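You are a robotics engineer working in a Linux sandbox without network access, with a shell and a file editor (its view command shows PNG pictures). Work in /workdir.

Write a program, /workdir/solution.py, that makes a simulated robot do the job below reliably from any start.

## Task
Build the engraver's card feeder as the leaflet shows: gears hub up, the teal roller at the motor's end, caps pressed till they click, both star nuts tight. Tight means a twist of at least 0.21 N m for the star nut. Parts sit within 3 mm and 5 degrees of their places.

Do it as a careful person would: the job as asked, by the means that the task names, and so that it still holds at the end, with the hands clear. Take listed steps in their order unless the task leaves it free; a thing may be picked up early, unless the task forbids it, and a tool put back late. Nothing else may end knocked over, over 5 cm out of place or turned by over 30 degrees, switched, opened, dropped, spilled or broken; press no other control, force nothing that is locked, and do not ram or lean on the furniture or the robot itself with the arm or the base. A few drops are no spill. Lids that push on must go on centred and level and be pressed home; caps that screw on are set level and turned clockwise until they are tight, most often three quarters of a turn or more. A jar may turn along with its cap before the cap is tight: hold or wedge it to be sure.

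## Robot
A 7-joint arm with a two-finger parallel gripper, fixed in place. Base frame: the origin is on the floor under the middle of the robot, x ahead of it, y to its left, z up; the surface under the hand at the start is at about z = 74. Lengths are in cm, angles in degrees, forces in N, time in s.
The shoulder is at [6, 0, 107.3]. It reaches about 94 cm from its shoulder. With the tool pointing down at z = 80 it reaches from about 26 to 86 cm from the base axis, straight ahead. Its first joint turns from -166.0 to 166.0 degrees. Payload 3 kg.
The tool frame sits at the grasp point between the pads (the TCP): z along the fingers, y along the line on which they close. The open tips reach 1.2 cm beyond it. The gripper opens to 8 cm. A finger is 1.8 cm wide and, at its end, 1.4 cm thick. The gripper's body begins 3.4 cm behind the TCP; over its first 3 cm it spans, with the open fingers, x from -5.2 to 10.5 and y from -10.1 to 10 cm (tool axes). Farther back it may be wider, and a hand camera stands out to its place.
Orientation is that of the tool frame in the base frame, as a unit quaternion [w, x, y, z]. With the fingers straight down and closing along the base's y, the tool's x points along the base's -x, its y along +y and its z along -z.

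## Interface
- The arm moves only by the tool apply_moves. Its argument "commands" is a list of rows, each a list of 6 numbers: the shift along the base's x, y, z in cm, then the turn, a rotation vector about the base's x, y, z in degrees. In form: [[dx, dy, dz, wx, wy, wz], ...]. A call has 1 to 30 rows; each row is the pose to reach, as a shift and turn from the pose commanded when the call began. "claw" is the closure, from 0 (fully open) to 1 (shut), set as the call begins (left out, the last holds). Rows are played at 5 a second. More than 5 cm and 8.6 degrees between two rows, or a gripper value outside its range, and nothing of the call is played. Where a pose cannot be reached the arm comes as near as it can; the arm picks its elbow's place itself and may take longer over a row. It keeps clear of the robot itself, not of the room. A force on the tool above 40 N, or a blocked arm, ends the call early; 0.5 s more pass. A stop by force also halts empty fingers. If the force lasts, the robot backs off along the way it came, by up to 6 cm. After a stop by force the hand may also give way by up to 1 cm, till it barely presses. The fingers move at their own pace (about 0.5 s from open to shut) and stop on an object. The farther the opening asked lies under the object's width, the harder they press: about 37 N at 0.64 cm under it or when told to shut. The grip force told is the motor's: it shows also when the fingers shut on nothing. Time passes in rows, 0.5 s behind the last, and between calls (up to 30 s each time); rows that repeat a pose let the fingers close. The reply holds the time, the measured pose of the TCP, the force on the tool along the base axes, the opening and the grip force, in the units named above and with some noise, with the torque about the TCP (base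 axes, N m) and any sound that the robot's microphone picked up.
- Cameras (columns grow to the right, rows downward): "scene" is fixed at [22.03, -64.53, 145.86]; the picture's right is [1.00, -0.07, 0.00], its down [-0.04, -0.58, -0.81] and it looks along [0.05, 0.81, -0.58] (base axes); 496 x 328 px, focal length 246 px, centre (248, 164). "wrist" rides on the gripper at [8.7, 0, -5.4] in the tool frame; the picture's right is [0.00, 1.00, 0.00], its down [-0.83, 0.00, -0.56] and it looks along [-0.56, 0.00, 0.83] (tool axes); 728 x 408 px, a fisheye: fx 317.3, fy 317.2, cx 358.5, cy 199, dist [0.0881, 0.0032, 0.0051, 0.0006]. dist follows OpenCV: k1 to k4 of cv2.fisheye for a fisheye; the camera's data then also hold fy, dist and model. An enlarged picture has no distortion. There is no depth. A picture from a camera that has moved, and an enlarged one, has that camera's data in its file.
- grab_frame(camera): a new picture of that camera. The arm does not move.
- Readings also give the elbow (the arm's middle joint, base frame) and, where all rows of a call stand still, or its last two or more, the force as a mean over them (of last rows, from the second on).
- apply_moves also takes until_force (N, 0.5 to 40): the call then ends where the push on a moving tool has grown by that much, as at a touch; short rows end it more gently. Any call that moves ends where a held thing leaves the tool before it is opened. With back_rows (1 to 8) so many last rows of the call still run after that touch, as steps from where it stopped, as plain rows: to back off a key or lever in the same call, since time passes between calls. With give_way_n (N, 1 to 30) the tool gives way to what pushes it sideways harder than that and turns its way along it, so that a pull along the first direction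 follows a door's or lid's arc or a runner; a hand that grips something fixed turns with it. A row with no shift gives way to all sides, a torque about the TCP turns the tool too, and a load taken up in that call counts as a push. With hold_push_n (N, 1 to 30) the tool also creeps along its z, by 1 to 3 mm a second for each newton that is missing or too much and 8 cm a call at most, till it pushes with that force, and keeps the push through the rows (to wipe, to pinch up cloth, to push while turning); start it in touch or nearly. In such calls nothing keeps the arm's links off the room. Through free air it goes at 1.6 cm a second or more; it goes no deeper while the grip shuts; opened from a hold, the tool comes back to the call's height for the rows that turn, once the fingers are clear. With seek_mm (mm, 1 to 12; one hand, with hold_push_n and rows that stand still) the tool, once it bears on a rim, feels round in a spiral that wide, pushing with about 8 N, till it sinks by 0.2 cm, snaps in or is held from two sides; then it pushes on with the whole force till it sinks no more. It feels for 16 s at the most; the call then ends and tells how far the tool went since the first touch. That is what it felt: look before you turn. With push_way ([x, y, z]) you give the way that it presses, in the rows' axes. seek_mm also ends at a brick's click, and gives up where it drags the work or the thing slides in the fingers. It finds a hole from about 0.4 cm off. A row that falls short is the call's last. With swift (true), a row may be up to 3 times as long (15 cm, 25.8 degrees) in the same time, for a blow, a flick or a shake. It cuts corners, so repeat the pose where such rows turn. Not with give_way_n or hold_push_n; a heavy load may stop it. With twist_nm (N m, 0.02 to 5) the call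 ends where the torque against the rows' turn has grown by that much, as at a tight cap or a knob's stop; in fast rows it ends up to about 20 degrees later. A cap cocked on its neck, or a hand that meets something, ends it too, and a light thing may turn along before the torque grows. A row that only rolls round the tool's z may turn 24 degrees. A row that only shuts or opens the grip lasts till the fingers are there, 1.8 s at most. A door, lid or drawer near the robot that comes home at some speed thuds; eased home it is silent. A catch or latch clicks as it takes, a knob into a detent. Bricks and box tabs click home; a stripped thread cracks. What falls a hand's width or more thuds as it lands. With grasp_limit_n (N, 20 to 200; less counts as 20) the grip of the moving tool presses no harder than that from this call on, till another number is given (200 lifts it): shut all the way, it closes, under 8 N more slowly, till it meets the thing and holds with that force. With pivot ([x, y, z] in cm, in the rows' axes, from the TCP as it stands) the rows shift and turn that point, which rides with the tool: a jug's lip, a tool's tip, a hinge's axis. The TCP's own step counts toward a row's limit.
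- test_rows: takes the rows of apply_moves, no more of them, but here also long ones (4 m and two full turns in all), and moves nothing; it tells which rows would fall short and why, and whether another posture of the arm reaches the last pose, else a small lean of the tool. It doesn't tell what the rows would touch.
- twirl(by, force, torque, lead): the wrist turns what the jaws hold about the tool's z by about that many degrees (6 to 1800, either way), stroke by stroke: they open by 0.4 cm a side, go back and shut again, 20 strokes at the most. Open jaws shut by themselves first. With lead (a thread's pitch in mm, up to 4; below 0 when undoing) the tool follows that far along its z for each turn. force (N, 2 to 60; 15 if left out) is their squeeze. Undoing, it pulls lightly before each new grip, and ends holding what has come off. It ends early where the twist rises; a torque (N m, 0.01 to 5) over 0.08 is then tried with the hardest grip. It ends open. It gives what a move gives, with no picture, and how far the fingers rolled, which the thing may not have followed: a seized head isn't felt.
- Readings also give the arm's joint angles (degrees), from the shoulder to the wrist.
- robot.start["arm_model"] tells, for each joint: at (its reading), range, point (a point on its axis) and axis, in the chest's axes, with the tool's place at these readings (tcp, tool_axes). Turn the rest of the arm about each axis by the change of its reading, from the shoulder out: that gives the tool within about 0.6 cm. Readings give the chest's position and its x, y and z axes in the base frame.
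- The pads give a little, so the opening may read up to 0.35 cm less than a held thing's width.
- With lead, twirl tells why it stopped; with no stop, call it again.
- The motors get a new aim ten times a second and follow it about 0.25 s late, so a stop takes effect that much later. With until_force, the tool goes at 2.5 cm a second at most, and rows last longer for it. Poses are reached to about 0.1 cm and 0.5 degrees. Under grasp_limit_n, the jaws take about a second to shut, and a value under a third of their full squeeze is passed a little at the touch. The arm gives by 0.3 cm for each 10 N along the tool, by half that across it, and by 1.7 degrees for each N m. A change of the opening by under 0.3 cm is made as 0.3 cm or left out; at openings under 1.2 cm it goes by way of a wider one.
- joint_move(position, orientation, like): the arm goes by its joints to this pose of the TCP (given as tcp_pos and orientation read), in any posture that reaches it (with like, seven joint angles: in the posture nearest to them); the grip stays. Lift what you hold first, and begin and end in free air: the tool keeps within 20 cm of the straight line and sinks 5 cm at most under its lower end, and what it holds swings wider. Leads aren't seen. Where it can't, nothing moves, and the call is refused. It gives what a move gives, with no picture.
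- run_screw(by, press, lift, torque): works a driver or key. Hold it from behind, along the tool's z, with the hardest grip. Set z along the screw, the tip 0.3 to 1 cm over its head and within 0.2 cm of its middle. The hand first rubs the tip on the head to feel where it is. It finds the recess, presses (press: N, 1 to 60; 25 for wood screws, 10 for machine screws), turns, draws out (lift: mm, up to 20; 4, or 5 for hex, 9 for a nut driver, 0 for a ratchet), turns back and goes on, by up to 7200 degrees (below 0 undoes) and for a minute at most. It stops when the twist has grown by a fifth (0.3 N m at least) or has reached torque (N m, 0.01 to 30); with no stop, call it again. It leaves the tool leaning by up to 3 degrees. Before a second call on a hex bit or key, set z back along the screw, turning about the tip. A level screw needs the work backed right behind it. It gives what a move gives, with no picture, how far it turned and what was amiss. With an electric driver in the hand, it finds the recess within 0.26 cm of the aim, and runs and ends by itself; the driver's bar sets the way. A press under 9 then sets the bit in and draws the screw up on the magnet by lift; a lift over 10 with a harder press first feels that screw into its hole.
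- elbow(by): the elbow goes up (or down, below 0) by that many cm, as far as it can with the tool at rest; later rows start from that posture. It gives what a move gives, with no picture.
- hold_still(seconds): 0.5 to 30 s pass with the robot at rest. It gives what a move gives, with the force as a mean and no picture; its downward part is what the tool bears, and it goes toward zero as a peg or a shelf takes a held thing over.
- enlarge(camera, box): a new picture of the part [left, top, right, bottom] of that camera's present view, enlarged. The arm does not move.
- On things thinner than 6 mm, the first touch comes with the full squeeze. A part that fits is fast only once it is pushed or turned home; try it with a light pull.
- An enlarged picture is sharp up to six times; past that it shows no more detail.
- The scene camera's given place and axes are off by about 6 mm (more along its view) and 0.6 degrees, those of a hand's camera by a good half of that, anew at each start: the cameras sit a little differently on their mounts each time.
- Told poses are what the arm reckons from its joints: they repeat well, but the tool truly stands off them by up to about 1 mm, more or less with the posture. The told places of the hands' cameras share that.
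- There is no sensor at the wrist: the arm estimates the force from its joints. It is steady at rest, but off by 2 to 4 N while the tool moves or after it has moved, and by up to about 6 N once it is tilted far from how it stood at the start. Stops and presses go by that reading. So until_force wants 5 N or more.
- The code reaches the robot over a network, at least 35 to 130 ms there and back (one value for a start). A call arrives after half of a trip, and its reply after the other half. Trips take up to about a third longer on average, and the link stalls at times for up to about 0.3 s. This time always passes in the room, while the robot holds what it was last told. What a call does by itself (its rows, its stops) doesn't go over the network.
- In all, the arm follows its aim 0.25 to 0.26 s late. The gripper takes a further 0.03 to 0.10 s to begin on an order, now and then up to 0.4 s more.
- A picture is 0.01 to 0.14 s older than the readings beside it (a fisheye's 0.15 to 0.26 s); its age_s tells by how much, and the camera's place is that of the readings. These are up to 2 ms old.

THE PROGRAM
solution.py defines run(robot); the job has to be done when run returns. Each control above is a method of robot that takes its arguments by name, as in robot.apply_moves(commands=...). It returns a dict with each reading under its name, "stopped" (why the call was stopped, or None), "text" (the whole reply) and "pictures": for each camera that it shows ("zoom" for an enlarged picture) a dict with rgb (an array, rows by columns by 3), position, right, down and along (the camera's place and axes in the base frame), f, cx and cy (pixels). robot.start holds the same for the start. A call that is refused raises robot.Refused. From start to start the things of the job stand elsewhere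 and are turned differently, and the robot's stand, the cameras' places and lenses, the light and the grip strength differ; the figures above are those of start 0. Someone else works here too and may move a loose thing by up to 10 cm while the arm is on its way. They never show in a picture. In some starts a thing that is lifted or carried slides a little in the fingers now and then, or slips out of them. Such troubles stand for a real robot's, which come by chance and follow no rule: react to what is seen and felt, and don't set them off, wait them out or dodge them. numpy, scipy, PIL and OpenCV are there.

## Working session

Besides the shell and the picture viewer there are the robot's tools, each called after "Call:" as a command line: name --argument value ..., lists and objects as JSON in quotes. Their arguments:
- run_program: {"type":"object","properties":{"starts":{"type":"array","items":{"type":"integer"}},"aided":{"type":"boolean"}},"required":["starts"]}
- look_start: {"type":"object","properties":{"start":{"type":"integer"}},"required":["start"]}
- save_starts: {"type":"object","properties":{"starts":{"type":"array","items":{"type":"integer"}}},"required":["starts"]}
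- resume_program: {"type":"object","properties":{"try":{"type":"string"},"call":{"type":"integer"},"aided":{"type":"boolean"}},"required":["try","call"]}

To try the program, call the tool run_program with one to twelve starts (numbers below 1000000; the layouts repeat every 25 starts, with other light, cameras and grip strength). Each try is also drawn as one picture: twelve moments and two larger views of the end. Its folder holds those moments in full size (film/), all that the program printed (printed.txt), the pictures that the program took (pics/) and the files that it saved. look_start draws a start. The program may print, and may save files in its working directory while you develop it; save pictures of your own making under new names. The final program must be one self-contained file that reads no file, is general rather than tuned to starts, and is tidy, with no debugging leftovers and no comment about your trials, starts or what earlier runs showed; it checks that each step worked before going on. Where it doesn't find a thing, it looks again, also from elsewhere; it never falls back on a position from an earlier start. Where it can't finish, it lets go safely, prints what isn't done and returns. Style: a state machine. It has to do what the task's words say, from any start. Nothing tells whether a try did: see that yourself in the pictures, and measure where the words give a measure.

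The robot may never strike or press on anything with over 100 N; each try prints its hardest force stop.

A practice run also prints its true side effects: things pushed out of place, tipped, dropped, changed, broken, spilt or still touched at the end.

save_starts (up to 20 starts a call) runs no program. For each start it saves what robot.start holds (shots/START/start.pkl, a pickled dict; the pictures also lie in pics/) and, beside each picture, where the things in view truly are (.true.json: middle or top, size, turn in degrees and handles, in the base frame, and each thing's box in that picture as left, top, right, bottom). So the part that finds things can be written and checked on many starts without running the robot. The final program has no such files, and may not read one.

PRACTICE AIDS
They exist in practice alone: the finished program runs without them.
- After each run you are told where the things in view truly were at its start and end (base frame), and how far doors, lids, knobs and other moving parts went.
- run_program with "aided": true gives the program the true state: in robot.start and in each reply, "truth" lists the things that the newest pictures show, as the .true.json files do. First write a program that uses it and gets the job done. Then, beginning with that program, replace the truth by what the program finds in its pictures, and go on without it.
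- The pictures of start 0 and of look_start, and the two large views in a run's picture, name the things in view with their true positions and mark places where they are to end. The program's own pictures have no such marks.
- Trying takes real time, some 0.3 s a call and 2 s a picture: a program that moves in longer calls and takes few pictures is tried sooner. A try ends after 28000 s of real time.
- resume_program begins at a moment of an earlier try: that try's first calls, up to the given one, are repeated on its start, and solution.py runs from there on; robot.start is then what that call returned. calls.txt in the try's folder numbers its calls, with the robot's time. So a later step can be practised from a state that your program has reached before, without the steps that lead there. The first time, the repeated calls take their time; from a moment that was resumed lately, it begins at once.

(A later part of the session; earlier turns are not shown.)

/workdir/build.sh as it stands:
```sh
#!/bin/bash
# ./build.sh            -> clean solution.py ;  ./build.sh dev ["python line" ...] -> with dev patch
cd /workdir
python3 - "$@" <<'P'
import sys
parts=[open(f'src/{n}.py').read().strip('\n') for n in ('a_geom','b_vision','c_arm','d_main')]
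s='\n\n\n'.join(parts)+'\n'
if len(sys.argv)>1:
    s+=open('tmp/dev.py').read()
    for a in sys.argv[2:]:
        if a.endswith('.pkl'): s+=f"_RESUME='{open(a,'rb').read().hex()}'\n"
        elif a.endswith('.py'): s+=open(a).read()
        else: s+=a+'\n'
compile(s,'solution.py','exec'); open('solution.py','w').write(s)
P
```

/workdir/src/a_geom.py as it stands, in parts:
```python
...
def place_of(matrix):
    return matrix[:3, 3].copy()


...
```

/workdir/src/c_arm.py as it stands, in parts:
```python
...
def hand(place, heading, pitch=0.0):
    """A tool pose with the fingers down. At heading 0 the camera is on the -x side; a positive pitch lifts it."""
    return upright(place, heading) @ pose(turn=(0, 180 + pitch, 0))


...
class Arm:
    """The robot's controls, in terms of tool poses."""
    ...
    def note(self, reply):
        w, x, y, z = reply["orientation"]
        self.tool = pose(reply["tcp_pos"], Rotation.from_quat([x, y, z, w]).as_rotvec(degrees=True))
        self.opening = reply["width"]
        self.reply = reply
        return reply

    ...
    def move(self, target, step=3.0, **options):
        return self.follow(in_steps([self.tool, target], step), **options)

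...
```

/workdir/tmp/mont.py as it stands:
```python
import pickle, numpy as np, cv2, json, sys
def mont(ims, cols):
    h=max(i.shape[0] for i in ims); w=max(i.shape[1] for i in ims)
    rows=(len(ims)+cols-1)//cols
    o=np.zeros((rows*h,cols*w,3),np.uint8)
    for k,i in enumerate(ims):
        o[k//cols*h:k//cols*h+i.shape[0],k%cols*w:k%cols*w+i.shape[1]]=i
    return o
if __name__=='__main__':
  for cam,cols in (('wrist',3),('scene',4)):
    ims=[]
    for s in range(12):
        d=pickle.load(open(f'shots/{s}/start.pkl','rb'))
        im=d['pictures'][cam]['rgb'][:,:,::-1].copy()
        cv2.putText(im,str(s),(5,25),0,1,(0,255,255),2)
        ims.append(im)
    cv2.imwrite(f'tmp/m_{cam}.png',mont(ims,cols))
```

Call:
run_program --starts '[0]'

```text
start 0: the program ran to its end; ended at 311 s after 175 calls; force stops 0; side effects: none; picture: runs/011_start0/film.png
truly, at the start (base frame, cm): feeder chassis middle [42.4, 33.8, 78.1], turned -138.0 degrees; feeder deck middle [31.2, 64.5, 75.7], turned -65.0 degrees; bearing bar middle [38.3, 67.7, 75.8], turned -65.0 degrees; drive gear middle [44.6, 52.1, 74.6], turned -22.0 degrees; drive roller middle [52.3, 18.3, 75.1], turned -48.0 degrees; cleaning roller middle [60.2, 31.0, 75.1], turned 82.0 degrees; drive gear middle [22.3, 43.0, 74.6], turned -126.0 degrees; drive roller middle [53.1, 11.5, 75.1], turned -105.0 degrees; pinch roller middle [67.6, 5.8, 75.1], turned -162.0 degrees; drive gear middle [26.6, 52.5, 74.6], turned -73.0 degrees; drive roller middle [58.8, 5.7, 75.1], turned -170.0 degrees; pinch roller middle [51.3, 26.0, 75.1], turned -92.0 degrees; idler gear middle [34.5, 49.6, 74.6], turned -56.0 degrees; spacer sleeve middle [63.6, 8.4, 75.2], turned -153.0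 degrees; idler gear middle [13.0, 59.2, 74.6], turned -153.0 degrees; spacer sleeve middle [65.0, 25.9, 75.2], turned 89.0 degrees
truly, at the end (base frame, cm): feeder chassis middle [42.4, 33.8, 78.1], turned -138.0 degrees; feeder deck middle [41.1, 35.3, 77.1], turned -138.0 degrees; bearing bar middle [38.3, 67.7, 75.8], turned -65.0 degrees; drive gear middle [50.6, 48.6, 74.6], turned -21.0 degrees; drive roller middle [52.3, 18.3, 75.1], turned -48.0 degrees; cleaning roller middle [60.2, 31.0, 75.1], turned 82.0 degrees; drive roller middle [53.1, 11.5, 75.1], turned -105.0 degrees; pinch roller middle [67.6, 5.8, 75.1], turned -162.0 degrees; drive gear middle [37.8, 30.5, 76.0], turned -71.0 degrees; drive roller middle [58.8, 5.7, 75.1], turned -170.0 degrees; pinch roller middle [51.3, 26.0, 75.1], turned -92.0 degrees; spacer sleeve middle [63.6, 8.4, 75.2], turned -153.0 degrees; spacer sleeve middle [65.0, 25.9, 75.2], turned 89.0 degrees; shaft cap middle [55.0, 28.6, 74.7], turned 72.0 degrees; shaft cap middle [69.8, 29.9, 74.7], turned -25.0 degrees; shaft cap middle [81.5, 31.4, 74.7], turned -7.0 degrees
 w2.86 g0.0 q3 6 q7 3  
CHECK idler gear c148 cpu100
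  c149 t278 apply 1 {'claw': 0.0} -> [39.76, 32.45, 84.85] F[-0.2, -0.7, 0.1] w8.01 g0.0 q3 6 q7 3  {'mean force': [-0.12, -0.7, 0.07]}
   v30 fit idler gear 0.54 [39.89 32.47 75.34] yaw 42.5 lean 0.3 moved [-0.002 -0.012  0.114][ 0.06 -0.2   0.  ]
CHOOSE deck c151 cpu100
GRASP deck c151 cpu100
  c152 t282 apply 10 {'claw': 0.0} -> [30.25, 67.05, 92.26] F[0.5, -0.8, 0.5] w8.01 g0.0 q3 20 q7 -37  
   v31 plate deck 0.98 [31.23 64.51 75.28] yaw -65.1 lean 0.2
  c155 t286 apply 3 {'claw': 0.14} -> [30.02, 67.02, 79.72] F[0.1, 0.1, -0.1] w6.9 g0.1 q3 18 q7 -34  
  c156 t288 apply 5 {'until_force': 12} -> [30.1, 66.99, 76.15] F[-0.2, 0.4, -0.7] w6.9 g0.1 q3 17 q7 -34  
  c157 t290 apply 1 {'claw': 1.0} -> [30.09, 66.99, 76.2] F[0.0, 0.2, -0.6] w5.46 g37.3 q3 17 q7 -34  {'mean force': [-0.14, -0.08, -0.54]}
  c158 t292 apply 3 {} -> [30.08, 67.02, 79.71] F[-0.3, -1.8, -1.2] w5.46 g37.0 q3 18 q7 -35  
CARRY deck c158 cpu102
  c159 t294 apply 10 {} -> [38.27, 42.44, 89.11] F[1.9, -0.7, -1.4] w5.46 g37.1 q3 5 q7 12  
   v32 fit chassis 0.99 [42.42 33.86 74.04] yaw -137.5 lean 0.2 moved [0.005 0.016 0.005][0.09 0.02 0.03]
   v33 held deck 0.95 [36.34 40.67 88.15] yaw -137.6 lean 0.5 local [2.661 0.012 0.929] exp [2.775 0.012 0.903]
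THREAD deck c163 cpu102
  c164 t298 apply 3 {} -> [43.11, 37.01, 84.94] F[-0.8, -0.7, -1.0] w5.46 g36.9 q3 3 q7 3  
  c165 t299 apply 2 {'until_force': 12} -> [43.04, 37.18, 83.47] F[0.7, -1.7, 0.9] w5.46 g36.7 q3 3 q7 3  
  c166 t300 apply 1 {} -> [43.03, 37.09, 83.4] F[-0.1, -1.1, -1.1] w5.46 g36.9 q3 3 q7 4  
  c167 t301 apply 1 {} -> [43.03, 37.11, 83.44] F[-0.8, -1.8, -1.6] w5.46 g36.8 q3 3 q7 4  
  c168 t302 apply 1 {} -> [43.01, 37.16, 83.39] F[-1.3, -2.1, -1.2] w5.46 g36.6 q3 3 q7 4  
  c169 t304 apply 6 {'until_force': 10} -> [43.06, 37.13, 82.52] F[0.3, -1.9, -0.2] w5.46 g36.6 q3 3 q7 4  
  c170 t306 apply 11 {'until_force': 10} -> [42.98, 37.11, 78.31] F[0.4, -1.0, 0.7] w5.46 g37.3 q3 3 q7 4  
  c171 t308 apply 1 {'claw': 0.24} -> [42.98, 37.12, 78.33] F[0.8, -0.9, 2.3] w6.05 g0.0 q3 3 q7 4  {'mean force': [0.71, -0.93, 1.96]}
  c172 t309 apply 3 {} -> [42.94, 37.04, 84.81] F[2.1, -0.3, 0.3] w6.05 g0.0 q3 4 q7 4  
CHECK deck c172 cpu102
  c173 t310 apply 1 {'claw': 0.0} -> [42.95, 37.06, 84.82] F[2.1, -0.2, 0.5] w7.96 g0.0 q3 4 q7 4  {'mean force': [2.12, -0.29, 0.5]}
   v34 fit deck 0.75 [41.11 35.28 76.73] yaw -137.5 lean 9.3 moved [-0.007  0.063 -0.103][ 9.1  -0.08 -0.  ]
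```

```bash
cd /workdir && head -75 runs/011_start0/printed.txt | cut -c1-190; ls runs/011_start0 | tr '\n' ' '
```

```text
SURVEY drive gear c0 cpu0
  c1 t1 apply 3 {} -> [42.96, 22.49, 112.99] F[-0.2, -1.4, 0.7] w8.01 g0.1 q3 2 q7 31  
  c2 t5 apply 14 {} -> [-6.43, 46.36, 112.98] F[0.9, -0.4, 0.2] w8.01 g0.0 q3 32 q7 -8  
  c5 t9 apply 6 {} -> [18.31, 46.39, 112.97] F[1.7, -0.4, 0.4] w8.01 g0.1 q3 20 q7 -4  
  c8 t12 apply 6 {} -> [39.97, 33.9, 113.0] F[0.2, -0.1, 0.9] w8.01 g0.1 q3 7 q7 -1  
  c11 t16 apply 6 {} -> [52.51, 12.45, 113.02] F[-0.1, 0.0, -0.2] w8.01 g0.0 q3 -10 q7 2  
  c14 t19 apply 6 {} -> [52.29, -12.41, 112.97] F[0.7, 1.0, 1.6] w8.01 g0.1 q3 -22 q7 5  
  c17 t23 apply 6 {} -> [40.06, -33.93, 113.04] F[1.1, -0.9, 0.7] w8.01 g0.0 q3 -37 q7 9  
CALIBRATE drive gear c19 cpu3
  c20 t31 apply 18 {} -> [38.49, 35.76, 97.1] F[0.6, -0.6, 1.0] w8.01 g0.1 q3 11 q7 54  
   v7 flat chassis 0.98 [42.63 33.87 73.81] yaw -137.3 lean 0.2
  c23 t35 apply 9 {} -> [44.44, 35.73, 97.69] F[-0.3, -0.7, 0.0] w8.01 g0.1 q3 7 q7 1  
   v8 flat chassis 0.93 [42.44 33.92 73.72] yaw -137.3 lean 0.1
  c26 t39 apply 10 {} -> [44.81, 30.25, 97.05] F[0.0, 0.8, 0.5] w8.01 g0.1 q3 9 q7 -64  
   v9 flat chassis 0.95 [42.31 33.91 73.73] yaw -137.3 lean 0.2
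  c29 t43 apply 11 {} -> [44.01, 34.73, 97.62] F[0.2, -1.3, 0.5] w8.01 g0.2 q3 10 q7 -130  
   v10 flat chassis 0.88 [42.38 33.71 73.69] yaw -137.3 lean 0.2
   v1 small idler g 0.86
   v2 small idler g 0.98, drive g 0.97, drive g 0.96, drive g 0.96, idler g 0.94
   v3 small teal ro 1.00, cap 1.00, cap 1.00, red rol 0.99, drive r 0.99, spacer  0.96, drive g 0.96, drive g 0.96, idler g 0.95
   v4 small red rol 1.00, cap 1.00, cap 1.00, cap 1.00, red rol 0.99, teal ro 0.99, star nu 0.99, drive r 0.99, drive r 0.99, drive r 0.98, spacer  0.96, spacer  0.94, star nu 0.92
   v5 small drive r 0.99, red rol 0.99, spacer  0.98
   v6 small 
   v1 plate deck 0.98 [31.33 64.52 75.34] yaw -65.1 lean 0.2
   v1 plate bearing bar 0.98 [38.40 67.80 75.38] yaw 114.9 lean 0.1
mount [-0.    -0.013 -0.283] [ 0.035 -0.164  0.123] chassis [42.45 33.82 73.99] yaw -137.5 lean 0.2 leaflet ('[62.00 49.00 74.00] yaw 40.0 lean 59.0', np.float32(0.98002714))
loose [('teal roller', [60.3, 31.1, 74.0]), ('cap', [55.1, 28.6, 74.0]), ('cap', [70.0, 29.9, 74.0]), ('red roller', [67.8, 5.8, 74.0]), ('cap', [81.7, 31.5, 74.0]), ('red roller', [51.5, 26
CHOOSE drive gear c31 cpu15
GRASP drive gear c31 cpu15
  c32 t68 apply 17 {'claw': 0.0} -> [44.71, 52.2, 82.42] F[-0.5, -1.1, -0.1] w8.01 g0.0 q3 4 q7 -14  
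   v11 small drive g 0.96
  c35 t80 apply 1 {'claw': 0.44} -> [44.57, 52.15, 78.93] F[0.8, -0.2, 0.0] w4.51 g0.0 q3 4 q7 -13  
  c36 t82 apply 5 {'until_force': 12} -> [44.56, 52.15, 75.3] F[0.8, -0.3, 0.8] w4.51 g0.1 q3 4 q7 -13  
  c37 t84 apply 1 {'claw': 1.0} -> [44.62, 52.15, 75.34] F[0.7, -0.5, 0.4] w0.0 g26.4 q3 4 q7 -14  {'mean force': [0.68, -0.55, 0.39]}
  c38 t85 apply 3 {} -> [44.53, 52.14, 78.84] F[0.4, -0.9, -0.7] w0.0 g27.4 q3 4 q7 -14  
CARRY drive gear c38 cpu32
  c39 t95 apply 6 {} -> [46.18, 38.12, 84.45] F[-0.5, 0.1, 1.5] w0.0 g27.1 q3 9 q7 -44  
   v12 fit chassis 0.95 [42.39 33.86 73.98] yaw -137.4 lean 0.1 moved [ 0.021 -0.074 -0.014][-0.03  0.03  0.04]
   v13 held drive gear 0.00 [46.18 38.10 83.05] yaw 92.3 lean 0.3 local [0.041 0.013 1.403] exp [0.041 0.013 1.403]
THREAD drive gear c43 cpu49
  c44 t106 apply 1 {} -> [46.01, 38.25, 84.44] F[-0.5, -0.3, 1.1] w0.0 g26.9 q3 9 q7 -44  
  c45 t108 apply 2 {'until_force': 12} -> [46.0, 38.25, 82.77] F[0.5, -0.9, 0.6] w0.0 g27.0 q3 8 q7 -45  
  c46 t109 apply 1 {} -> [46.07, 38.13, 82.65] F[0.2, -0.3, 0.2] w0.0 g26.8 q3 7 q7 -45  
  c47 t110 apply 1 {} -> [46.1, 38.21, 82.76] F[0.6, -0.9, -0.4] w0.0 g27.3 q3 7 q7 -45  
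  c48 t111 apply 1 {} -> [46.07, 38.14, 82.76] F[-0.2, -0.5, -0.2] w0.0 g26.6 q3 7 q7 -44  
  c49 t113 apply 7 {'until_force': 10} -> [46.06, 38.21, 82.23] F[0.5, -1.4, -0.2] w0.0 g27.3 q3 7 q7 -45 stopped in row 7: the force on the tool changed by as much as was asked; the command
  c50 t114 apply 8 {'until_force': 10} -> [46.06, 38.21, 82.23] F[-1.0, -1.1, 1.3] w0.0 g27.2 q3 7 q7 -45 stopped in row 3: the force on the tool changed by as much as was asked; the command
  c51 t115 apply 1 {'claw': 0.54} -> [46.06, 38.21, 82.22] F[-0.8, -1.0, 0.5] w3.71 g0.0 q3 7 q7 -45  {'mean force': [-0.77, -1.0, 0.74]}
  c52 t116 apply 1 {} -> [45.97, 38.16, 84.71] F[1.5, -0.5, -0.1] w3.71 g0.1 q3 8 q7 -45  
CHECK drive gear c52 cpu49
  c53 t117 apply 1 {'claw': 0.0} -> [46.02, 38.16, 84.74] F[1.4, -0.7, 0.1] w7.97 g0.1 q3 8 q7 -45  {'mean force': [1.37, -0.69, 0.13]}
   v14 fit drive gear 0.11 [46.05 38.13 75.24] yaw 92.6 lean 0.2 moved [-0.018 -0.001  0.059][ 0.3  -0.12  0.  ]
CHOOSE drive gear c55 cpu49
GRASP drive gear c55 cpu49
  c56 t125 apply 6 {'claw': 0.0} -> [22.41, 43.11, 82.42] F[0.8, -0.6, 1.5] w7.97 g0.1 q3 13 q7 -12  
   v15 small drive g 0.89
  c59 t132 apply 1 {'claw': 0.44} -> [22.24, 42.97, 78.87] F[0.8, -2.2, -0.5] w4.49 g0.0 q3 11 q7 -11  
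  c60 t134 apply 5 {'until_force': 12} -> [22.26, 43.06, 75.4] F[0.7, -1.8, 1.9] w4.49 g0.1 q3 8 q7 -8  
  c61 t136 apply 1 {'claw': 1.0} -> [22.26, 43.05, 75.41] F[0.6, -1.7, 2.1] w2.99 g37.0 q3 8 q7 -8  {'mean force': [0.58, -1.75, 2.18]}
  c62 t137 apply 3 {} -> [22.25, 43.05, 78.91] F[-0.1, -0.1, -0.9] w2.99 g36.7 q3 12 q7 -11  
CARRY drive gear c62 cpu58
  c63 t144 apply 8 {} -> [42.0, 34.34, 84.55] F[0.3, 0.2, 0.6] w2.99 g37.0 q3 10 q7 -44  
   v16 fit chassis 0.93 [42.40 33.84 73.99] yaw -137.5 lean 0.2 moved [0.004 0.021 0.01 ][-0.02  0.06 -0.06]
   v17 held drive gear 0.85 [42.01 34.35 83.05] yaw 92.7 lean 0.5 local [ 0.013 -0.019  1.489] exp [ 0.031 -0.019  1.465]
THREAD drive gear c67 cpu67
  c68 t151 apply 1 {} -> [41.86, 34.36, 84.54] F[0.3, 0.3, 0.9] w2.99 g37.5 q3 10 q7 -45  
  c69 t152 apply 2 {'until_force': 12} -> [42.01, 34.33, 82.79] F[-0.5, -1.3, 0.8] w2.99 g36.5 q3 10 q7 -44  
  c70 t153 apply 1 {} -> [41.87, 34.45, 82.79] F[0.2, -2.3, 0.0] w2.99 g36.9 q3 9 q7 -43  
  c71 t154 apply 1 {} -> [41.87, 34.36, 82.9] F[0.9, -0.8, 0.2] w2.99 g37.0 q3 10 q7 -44  
  c72 t155 apply 1 {} -> [41.92, 34.27, 82.83] F[-0.1, -0.3, 0.1] w2.99 g37.3 q3 10 q7 -44  
  c73 t157 apply 7 {'until_force': 10} -> [41.9, 34.36, 81.93] F[0.5, -1.1, 1.1] w2.99 g37.0 q3 9 q7 -43  
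  c74 t159 apply 10 {'until_force': 10} -> [41.92, 34.37, 78.26] F[-0.3, 0.4, 0.8] w2.99 g36.8 q3 8 q7 -42  
  c75 t160 apply 1 {'claw': 0.54} -> [41.92, 34.36, 78.25] F[-0.1, 0.3, 0.8] w3.69 g0.0 q3 8 q7 -42  {'mean force': [-0.1, 0.36, 0.82]}
  c76 t162 apply 3 {} -> [41.98, 34.27, 84.77] F[0.1, -0.7, 0.1] w3.69 g0.1 q3 11 q7 -45  
CHECK drive gear c76 cpu67
calls.txt film film.png ov_001_small.jpg ov_002_small.jpg ov_003_small.jpg ov_004_small.jpg ov_005_small.jpg ov_006_small.jpg ov_007_flat.jpg ov_008_flat.jpg ov_009_flat.jpg ov_010_flat.jpg ov_011_small.jpg ov_012_fit.jpg ov_013_held.jpg ov_014_fit.jpg ov_015_small.jpg ov_016_fit.jpg ov_017_held.jpg ov_018_fit.jpg ov_019_small.jpg ov_020_fit.jpg ov_021_held.jpg ov_022_fit.jpg ov_023_small.jpg ov_024_fit.jpg ov_025_held.jpg ov_026_fit.jpg ov_027_small.jpg ov_028_fit.jpg ov_029_held.jpg ov_030_fit.jpg ov_031_plate.jpg ov_032_fit.jpg ov_033_held.jpg ov_034_fit.jpg pics printed.txt snap_0031.pkl snap_0055.pkl snap_0079.pkl snap_0103.pkl snap_0127.pkl snap_0151.pkl snap_0175.pkl solution.py 
```

```bash
cd /workdir && cat > tmp/ov.py <<'E'
import sys,glob,cv2; sys.path.insert(0,'tmp')
from mont import mont
d=sys.argv[1]; sc=float(sys.argv[2]); ims=[]
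for n in sys.argv[3:]:
    for f in sorted(glob.glob(f'runs/{d}/ov_{int(n):03d}_*.jpg'))[:1]: ims.append(cv2.resize(cv2.imread(f),None,fx=sc,fy=sc,interpolation=cv2.INTER_AREA))
cv2.imwrite('tmp/a.png',mont(ims,min(len(ims),int(1800/728/sc))))
E
python3 tmp/ov.py 011_start0 0.6 4 7 15 16 17 18 25 26 31 32 33 34; grep -E "^   v(1[89]|2|3)" runs/011_start0/printed.txt | cut -c1-170
```

```text
   v2 small idler g 0.98, drive g 0.97, drive g 0.96, drive g 0.96, idler g 0.94
   v3 small teal ro 1.00, cap 1.00, cap 1.00, red rol 0.99, drive r 0.99, spacer  0.96, drive g 0.96, drive g 0.96, idler g 0.95
   v18 fit drive gear 0.65 [41.90 34.31 75.31] yaw 92.5 lean 0.4 moved [-0.024  0.041  0.12 ][-0.18  0.15 -0.  ]
   v19 small drive g 0.92
   v20 fit chassis 0.89 [42.39 33.86 74.01] yaw -137.5 lean 0.2 moved [-0.008 -0.018  0.02 ][-0.    0.02  0.01]
   v21 held drive gear 0.84 [37.78 30.61 82.98] yaw 92.2 lean 0.3 local [-0.034 -0.015  1.47 ] exp [1.000e-03 2.000e-03 1.417e+00]
   v22 fit drive gear 0.69 [37.82 30.57 75.33] yaw 92.5 lean 0.4 moved [-0.007 -0.022  0.138][-0.01  0.33 -0.  ]
   v23 small idler g 0.89
   v24 fit chassis 0.91 [42.39 33.85 74.02] yaw -137.5 lean 0.2 moved [0.003 0.001 0.009][ 0.02 -0.    0.03]
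   v25 held idler gear 0.91 [44.02 36.30 83.07] yaw 42.3 lean 0.4 local [-0.044  0.006  1.481] exp [ 0.035 -0.002  1.439]
   v26 fit idler gear 0.50 [44.00 36.24 75.34] yaw 42.5 lean 0.2 moved [ 0.002 -0.018  0.112][ 0.04  0.01 -0.  ]
   v27 small idler g 0.96
   v28 fit chassis 0.90 [42.41 33.88 74.04] yaw -137.5 lean 0.2 moved [-0.028 -0.005  0.017][-0.01 -0.03 -0.02]
   v29 held idler gear 0.92 [39.87 32.51 83.12] yaw 48.1 lean 0.3 local [-0.07   0.003  1.405] exp [-0.019 -0.016  1.428]
   v30 fit idler gear 0.54 [39.89 32.47 75.34] yaw 42.5 lean 0.3 moved [-0.002 -0.012  0.114][ 0.06 -0.2   0.  ]
   v31 plate deck 0.98 [31.23 64.51 75.28] yaw -65.1 lean 0.2
   v32 fit chassis 0.99 [42.42 33.86 74.04] yaw -137.5 lean 0.2 moved [0.005 0.016 0.005][0.09 0.02 0.03]
   v33 held deck 0.95 [36.34 40.67 88.15] yaw -137.6 lean 0.5 local [2.661 0.012 0.929] exp [2.775 0.012 0.903]
   v34 fit deck 0.75 [41.11 35.28 76.73] yaw -137.5 lean 9.3 moved [-0.007  0.063 -0.103][ 9.1  -0.08 -0.  ]
```

View /workdir/tmp/a.png

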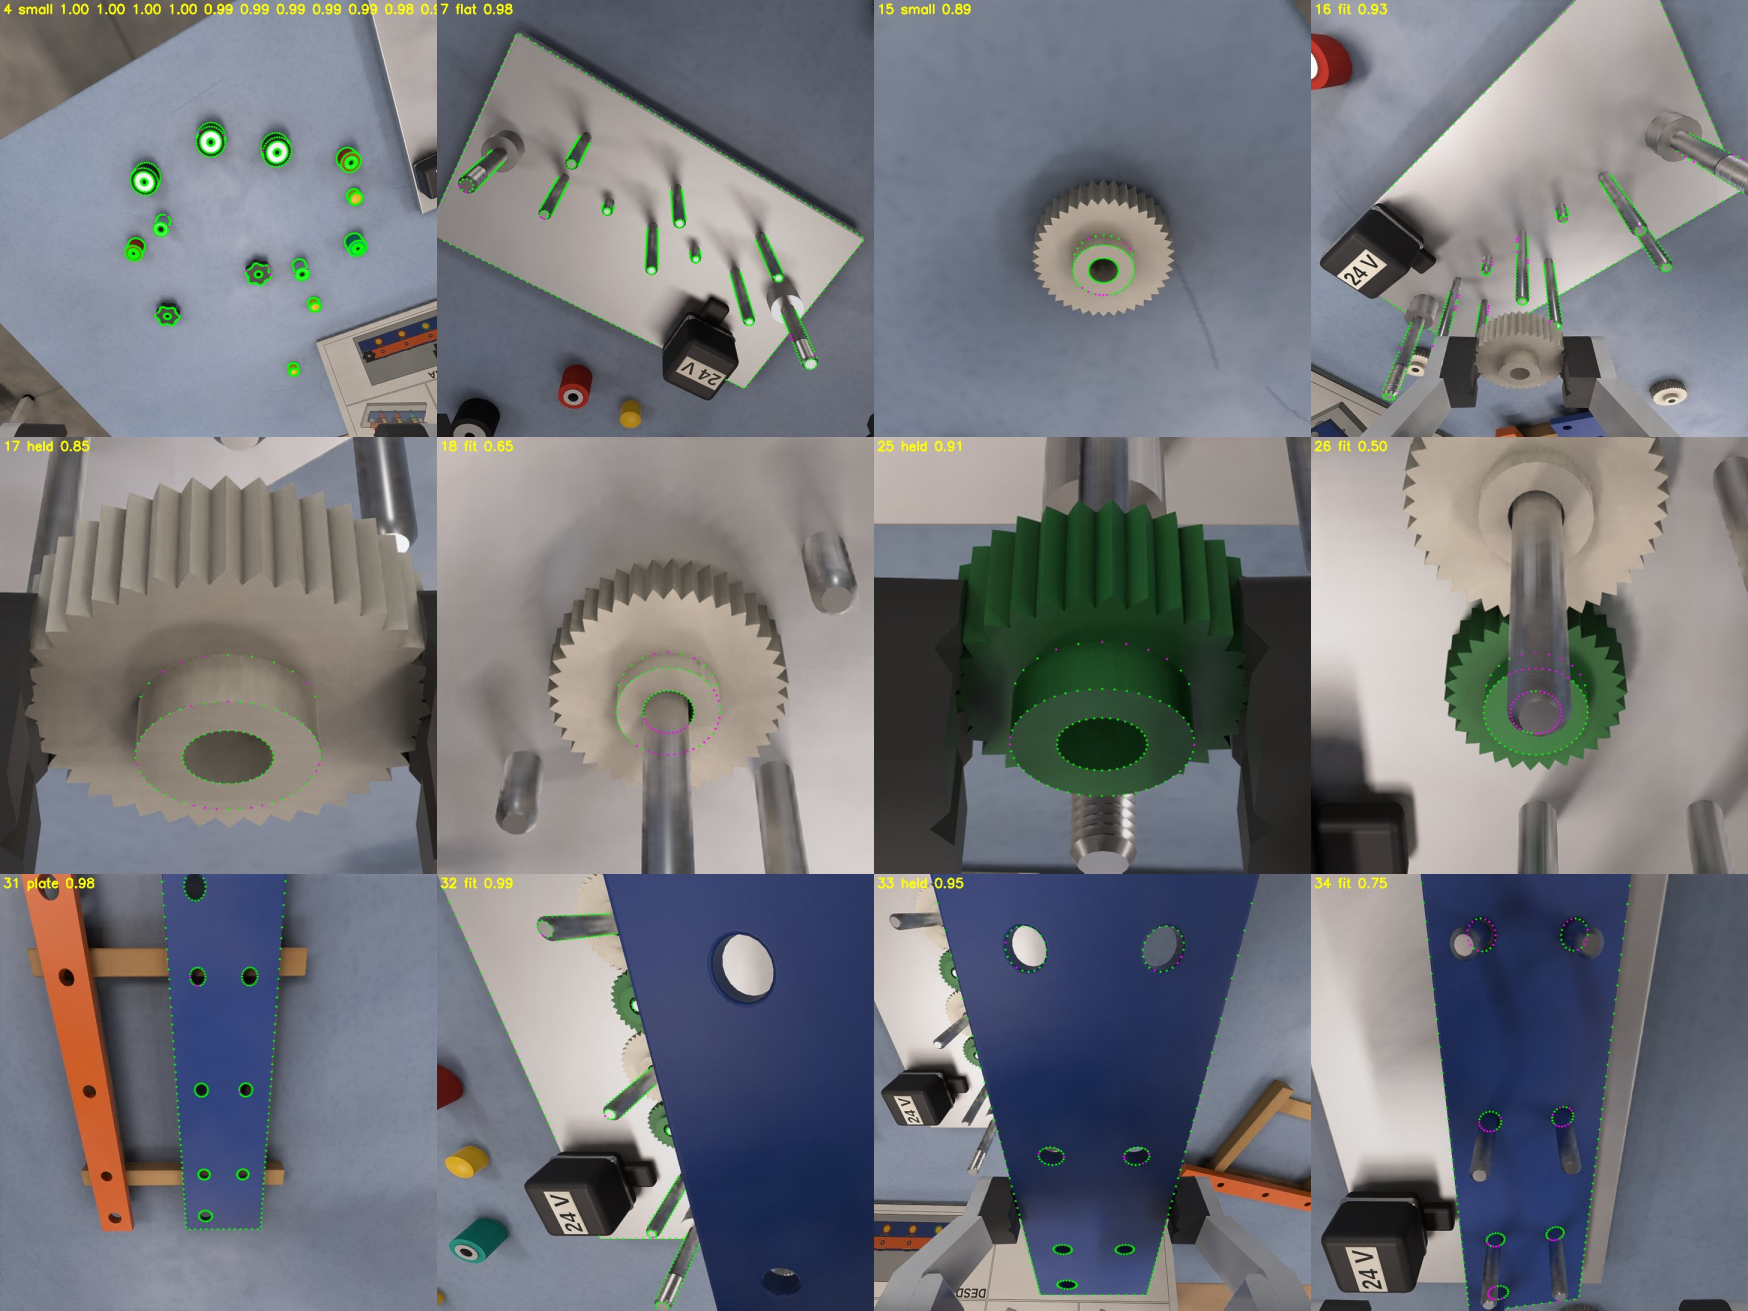

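```bash
cd /workdir
cat > tmp/x1.py <<'E'
def run(robot):
    a=Arm(robot); a.move(hand((46,20,92),60)); 
    cmd=place_of(a.tool); first=True
    def go(d,rows=1,rest=0,**k):
        nonlocal cmd
        d=np.array(d,float); r=robot.apply_moves(commands=[list(d*(i+1)/rows)+[0,0,0] for i in range(rows)]+[list(d)+[0,0,0]]*rest,**k); a.note(r); cmd=cmd+d
        return ' '.join(f'{v:.0f}' for v in 100*(place_of(a.tool)-cmd))
    def hs():
        a.note(robot.hold_still(seconds=0.5)); return ' '.join(f'{v:.0f}' for v in 100*(place_of(a.tool)-cmd))
    print('hold',[hs() for _ in range(4)])
    print('zero',[go((0,0,0)) for _ in range(5)])
    print('x+.03',[go((.03,0,0)) for _ in range(10)])
    print('x-.03',[go((-.03,0,0)) for _ in range(10)])
    print('y+.1',[go((0,.1,0)) for _ in range(6)])
    print('y-.1',[go((0,-.1,0)) for _ in range(6)])
    print('z-.15',[go((0,0,-.15)) for _ in range(10)])
    print('z-.6/4',[go((0,0,-.6),4) for _ in range(6)])
    print('z+2',[go((0,0,2),2)+' / '+hs() for _ in range(3)])
    print('z-2',[go((0,0,-2),2)+' / '+hs() for _ in range(3)])
    print('updown',[go((0,0,2),2)+' / '+go((0,0,-2),4,2) for _ in range(4)])
    print('x3',[go((3,0,0),2)+' / '+go((0,0,-1),3,2)+' / '+go((-3,0,1),2) for _ in range(3)])
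E
./build.sh dev tmp/x1.py
```

```text
(no output)
```

Call:
run_program --starts '[0]'

```text
start 0: the program ran to its end; ended at 88 s after 87 calls; force stops 0; side effects: none; picture: runs/012_start0/film.png
truly, at the start (base frame, cm): feeder chassis middle [42.4, 33.8, 78.1], turned -138.0 degrees; feeder deck middle [31.2, 64.5, 75.7], turned -65.0 degrees; bearing bar middle [38.3, 67.7, 75.8], turned -65.0 degrees; drive gear middle [44.6, 52.1, 74.6], turned -22.0 degrees; drive roller middle [52.3, 18.3, 75.1], turned -48.0 degrees; cleaning roller middle [60.2, 31.0, 75.1], turned 82.0 degrees; drive gear middle [22.3, 43.0, 74.6], turned -126.0 degrees; drive roller middle [53.1, 11.5, 75.1], turned -105.0 degrees; pinch roller middle [67.6, 5.8, 75.1], turned -162.0 degrees; drive gear middle [26.6, 52.5, 74.6], turned -73.0 degrees; drive roller middle [58.8, 5.7, 75.1], turned -170.0 degrees; pinch roller middle [51.3, 26.0, 75.1], turned -92.0 degrees; idler gear middle [34.5, 49.6, 74.6], turned -56.0 degrees; spacer sleeve middle [63.6, 8.4, 75.2], turned -153.0 degrees; idler gear middle [13.0, 59.2, 74.6], turned -153.0 degrees; spacer sleeve middle [65.0, 25.9, 75.2], turned 89.0 degrees
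truly, at the end (base frame, cm): feeder chassis middle [42.4, 33.8, 78.1], turned -138.0 degrees; feeder deck middle [31.2, 64.5, 75.7], turned -65.0 degrees; bearing bar middle [38.3, 67.7, 75.8], turned -65.0 degrees; drive gear middle [44.6, 52.1, 74.6], turned -22.0 degrees; drive roller middle [52.3, 18.3, 75.1], turned -48.0 degrees; cleaning roller middle [60.2, 31.0, 75.1], turned 82.0 degrees; drive gear middle [22.3, 43.0, 74.6], turned -126.0 degrees; drive roller middle [53.1, 11.5, 75.1], turned -105.0 degrees; pinch roller middle [67.6, 5.8, 75.1], turned -162.0 degrees; drive gear middle [26.6, 52.5, 74.6], turned -73.0 degrees; drive roller middle [58.8, 5.7, 75.1], turned -170.0 degrees; pinch roller middle [51.3, 26.0, 75.1], turned -92.0 degrees; idler gear middle [34.5, 49.6, 74.6], turned -56.0 degrees; spacer sleeve middle [63.6, 8.4, 75.2], turned -153.0 degrees; idler gear middle [13.0, 59.2, 74.6], turned -153.0 degrees; shaft cap middle [55.0, 28.6, 74.7], turned 72.0 degrees
hold ['-2 1 2', '-2 0 2', '-2 1 2', '-2 1 2']
zero ['-2 1 2', '-2 1 2', '-2 1 2', '-2 1 2', '-2 1 2']
x+.03 ['-5 1 2', '-8 1 2', '-11 1 2', '-4 -1 1', '-7 -1 2', '-10 -1 2', '-2 -1 1', '-6 0 2', '-9 -1 2', '-0 -1 2']
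x-.03 ['-8 -2 2', '-2 -3 1', '-12 -1 1', '-2 -3 0', '1 -3 0', '-9 0 0', '-5 0 0', '-2 0 0', '-8 0 -1', '-4 -1 -2']
y+.1 ['-4 -1 2', '-2 1 -1', '-4 -0 -2', '-2 -2 -2', '-2 1 -3', '1 1 -3']
y-.1 ['-4 2 -2', '-3 -0 -5', '-4 1 -3', '-4 -1 -1', '-6 1 -1', '-5 1 -3']
z-.15 ['-6 0 1', '-6 -1 3', '-6 1 4', '-2 -1 4', '-1 1 1', '1 1 2', '-3 2 3', '-2 0 3', '0 2 5', '-1 2 -5']
z-.6/4 ['-9 4 0', '-8 4 0', '-4 -8 4', '-6 -7 0', '-5 -5 -6', '-3 -4 3']
z+2 ['-5 -5 3 / -5 -4 1', '-7 -4 -3 / -6 -4 -2', '-11 -7 -3 / -10 -6 -4']
z-2 ['-5 -4 3 / -7 -5 3', '-5 -3 0 / -6 -3 2', '-6 -5 0 / -7 -5 2']
updown ['-7 -4 4 / -5 -5 0', '-7 -3 -1 / -6 -4 -1', '-8 -1 -2 / -7 2 0', '-11 1 -1 / -10 5 4']
x3 ['-5 -4 -5 / -7 -3 1 / -3 -1 -3', '-3 -3 -2 / -5 -2 1 / -12 0 1', '-7 -2 -5 / -10 0 -3 / -8 -3 0']
```

```bash
cd /workdir && grep -m2 "stopped in" runs/011_start0/printed.txt; sed -n 40,52p runs/011_start0/calls.txt | cut -c1-220; grep -E "c(9[0-9]|1[0-4][0-9]) " runs/011_start0/printed.txt | grep -E "until|apply 1 \{\}" | cut -c1-110
```

```text
  c49 t113 apply 7 {'until_force': 10} -> [46.06, 38.21, 82.23] F[0.5, -1.4, -0.2] w0.0 g27.3 q3 7 q7 -45 stopped in row 7: the force on the tool changed by as much as was asked; the commanded pose now lies on the row's line, as far along as the tool got {'stopped in row 7': "the force on the tool changed by as much as was asked; the commanded pose now lies on the row's line, as far along as the tool got"}
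  c50 t114 apply 8 {'until_force': 10} -> [46.06, 38.21, 82.23] F[-1.0, -1.1, 1.3] w0.0 g27.2 q3 7 q7 -45 stopped in row 3: the force on the tool changed by as much as was asked; the commanded pose now lies on the row's line, as far along as the tool got {'stopped in row 3': "the force on the tool changed by as much as was asked; the commanded pose now lies on the row's line, as far along as the tool got"}
40 95.9 s hold_still
41 96.1 s enlarge
42 97.2 s hold_still
43 97.3 s enlarge
44 106.2 s apply_moves
45 108.3 s apply_moves
46 109.1 s apply_moves
47 109.9 s apply_moves
48 110.7 s apply_moves
49 113.0 s apply_moves
50 114.1 s apply_moves
51 115.1 s apply_moves
52 115.9 s apply_moves
  c92 t200 apply 1 {} -> [37.88, 30.56, 84.57] F[-0.7, 0.0, -0.8] w2.92 g37.3 q3 13 q7 -45  
  c93 t201 apply 2 {'until_force': 12} -> [37.73, 30.51, 82.83] F[0.4, -1.2, -0.1] w2.92 g37.0 q3 12 q7 -43  
  c94 t202 apply 1 {} -> [37.86, 30.49, 82.86] F[0.5, -1.3, 1.1] w2.92 g37.4 q3 12 q7 -43  
  c95 t203 apply 1 {} -> [37.74, 30.6, 82.83] F[1.5, 0.4, 1.0] w2.92 g37.0 q3 12 q7 -42  
  c96 t204 apply 1 {} -> [37.74, 30.49, 82.74] F[1.4, 0.3, 1.1] w2.92 g36.7 q3 12 q7 -42  
  c97 t205 apply 6 {'until_force': 10} -> [37.76, 30.56, 81.98] F[1.2, -1.7, 0.9] w2.92 g36.7 q3 12 q7 -42  
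  c98 t207 apply 7 {'until_force': 10} -> [37.8, 30.54, 79.39] F[1.3, -1.9, 1.5] w2.92 g37.2 q3 9 q7 -40  
  c108 t222 apply 5 {'until_force': 12} -> [34.46, 49.62, 75.36] F[-0.1, -1.2, 2.1] w3.69 g0.2 q3 9 q7 -11  
  c116 t232 apply 1 {} -> [43.98, 36.26, 84.55] F[0.6, 1.0, 0.4] w2.16 g37.2 q3 3 q7 3  
  c117 t235 apply 4 {'until_force': 12} -> [44.01, 36.19, 78.62] F[1.6, 0.0, 1.1] w2.16 g36.8 q3 3 q7 3  
  c118 t236 apply 1 {} -> [43.94, 36.17, 78.57] F[0.0, -1.4, -0.4] w2.16 g37.0 q3 2 q7 4  
  c119 t237 apply 1 {} -> [43.91, 36.18, 78.57] F[-0.2, -0.1, 0.7] w2.16 g37.3 q3 2 q7 4  
  c120 t238 apply 1 {} -> [44.02, 36.28, 78.69] F[0.4, -1.1, -0.8] w2.16 g36.7 q3 3 q7 3  
  c121 t240 apply 7 {'until_force': 10} -> [43.93, 36.18, 77.65] F[1.3, -0.8, 0.7] w2.16 g36.9 q3 2 q7 4  
  c122 t240 apply 2 {'until_force': 10} -> [43.93, 36.23, 77.11] F[0.9, -0.4, 1.6] w2.16 g37.2 q3 3 q7 4  
  c132 t255 apply 5 {'until_force': 12} -> [12.94, 59.25, 75.36] F[0.7, 0.3, 1.7] w3.71 g0.0 q3 14 q7 -4  
  c140 t266 apply 1 {} -> [39.84, 32.44, 84.52] F[-0.4, 0.0, 0.2] w2.16 g36.9 q3 4 q7 4  
  c141 t269 apply 4 {'until_force': 12} -> [39.81, 32.41, 78.51] F[0.1, -1.5, 1.2] w2.16 g37.4 q3 4 q7 4  
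  c142 t270 apply 1 {} -> [39.81, 32.42, 78.53] F[0.2, -1.6, 1.1] w2.16 g37.2 q3 4 q7 4  
  c143 t271 apply 1 {} -> [39.8, 32.55, 78.55] F[0.6, -2.1, 1.2] w2.16 g37.3 q3 3 q7 5  
  c144 t272 apply 1 {} -> [39.9, 32.42, 78.53] F[0.2, -1.7, 0.9] w2.16 g37.2 q3 3 q7 5  
  c145 t273 apply 5 {'until_force': 10} -> [39.84, 32.44, 77.75] F[0.6, -0.5, 1.1] w2.16 g37.1 q3 3 q7 5  
  c146 t274 apply 1 {'until_force': 10} -> [39.85, 32.44, 77.76] F[1.0, -0.6, 0.2] w2.16 g37.3 q3 3 q7 5  
```

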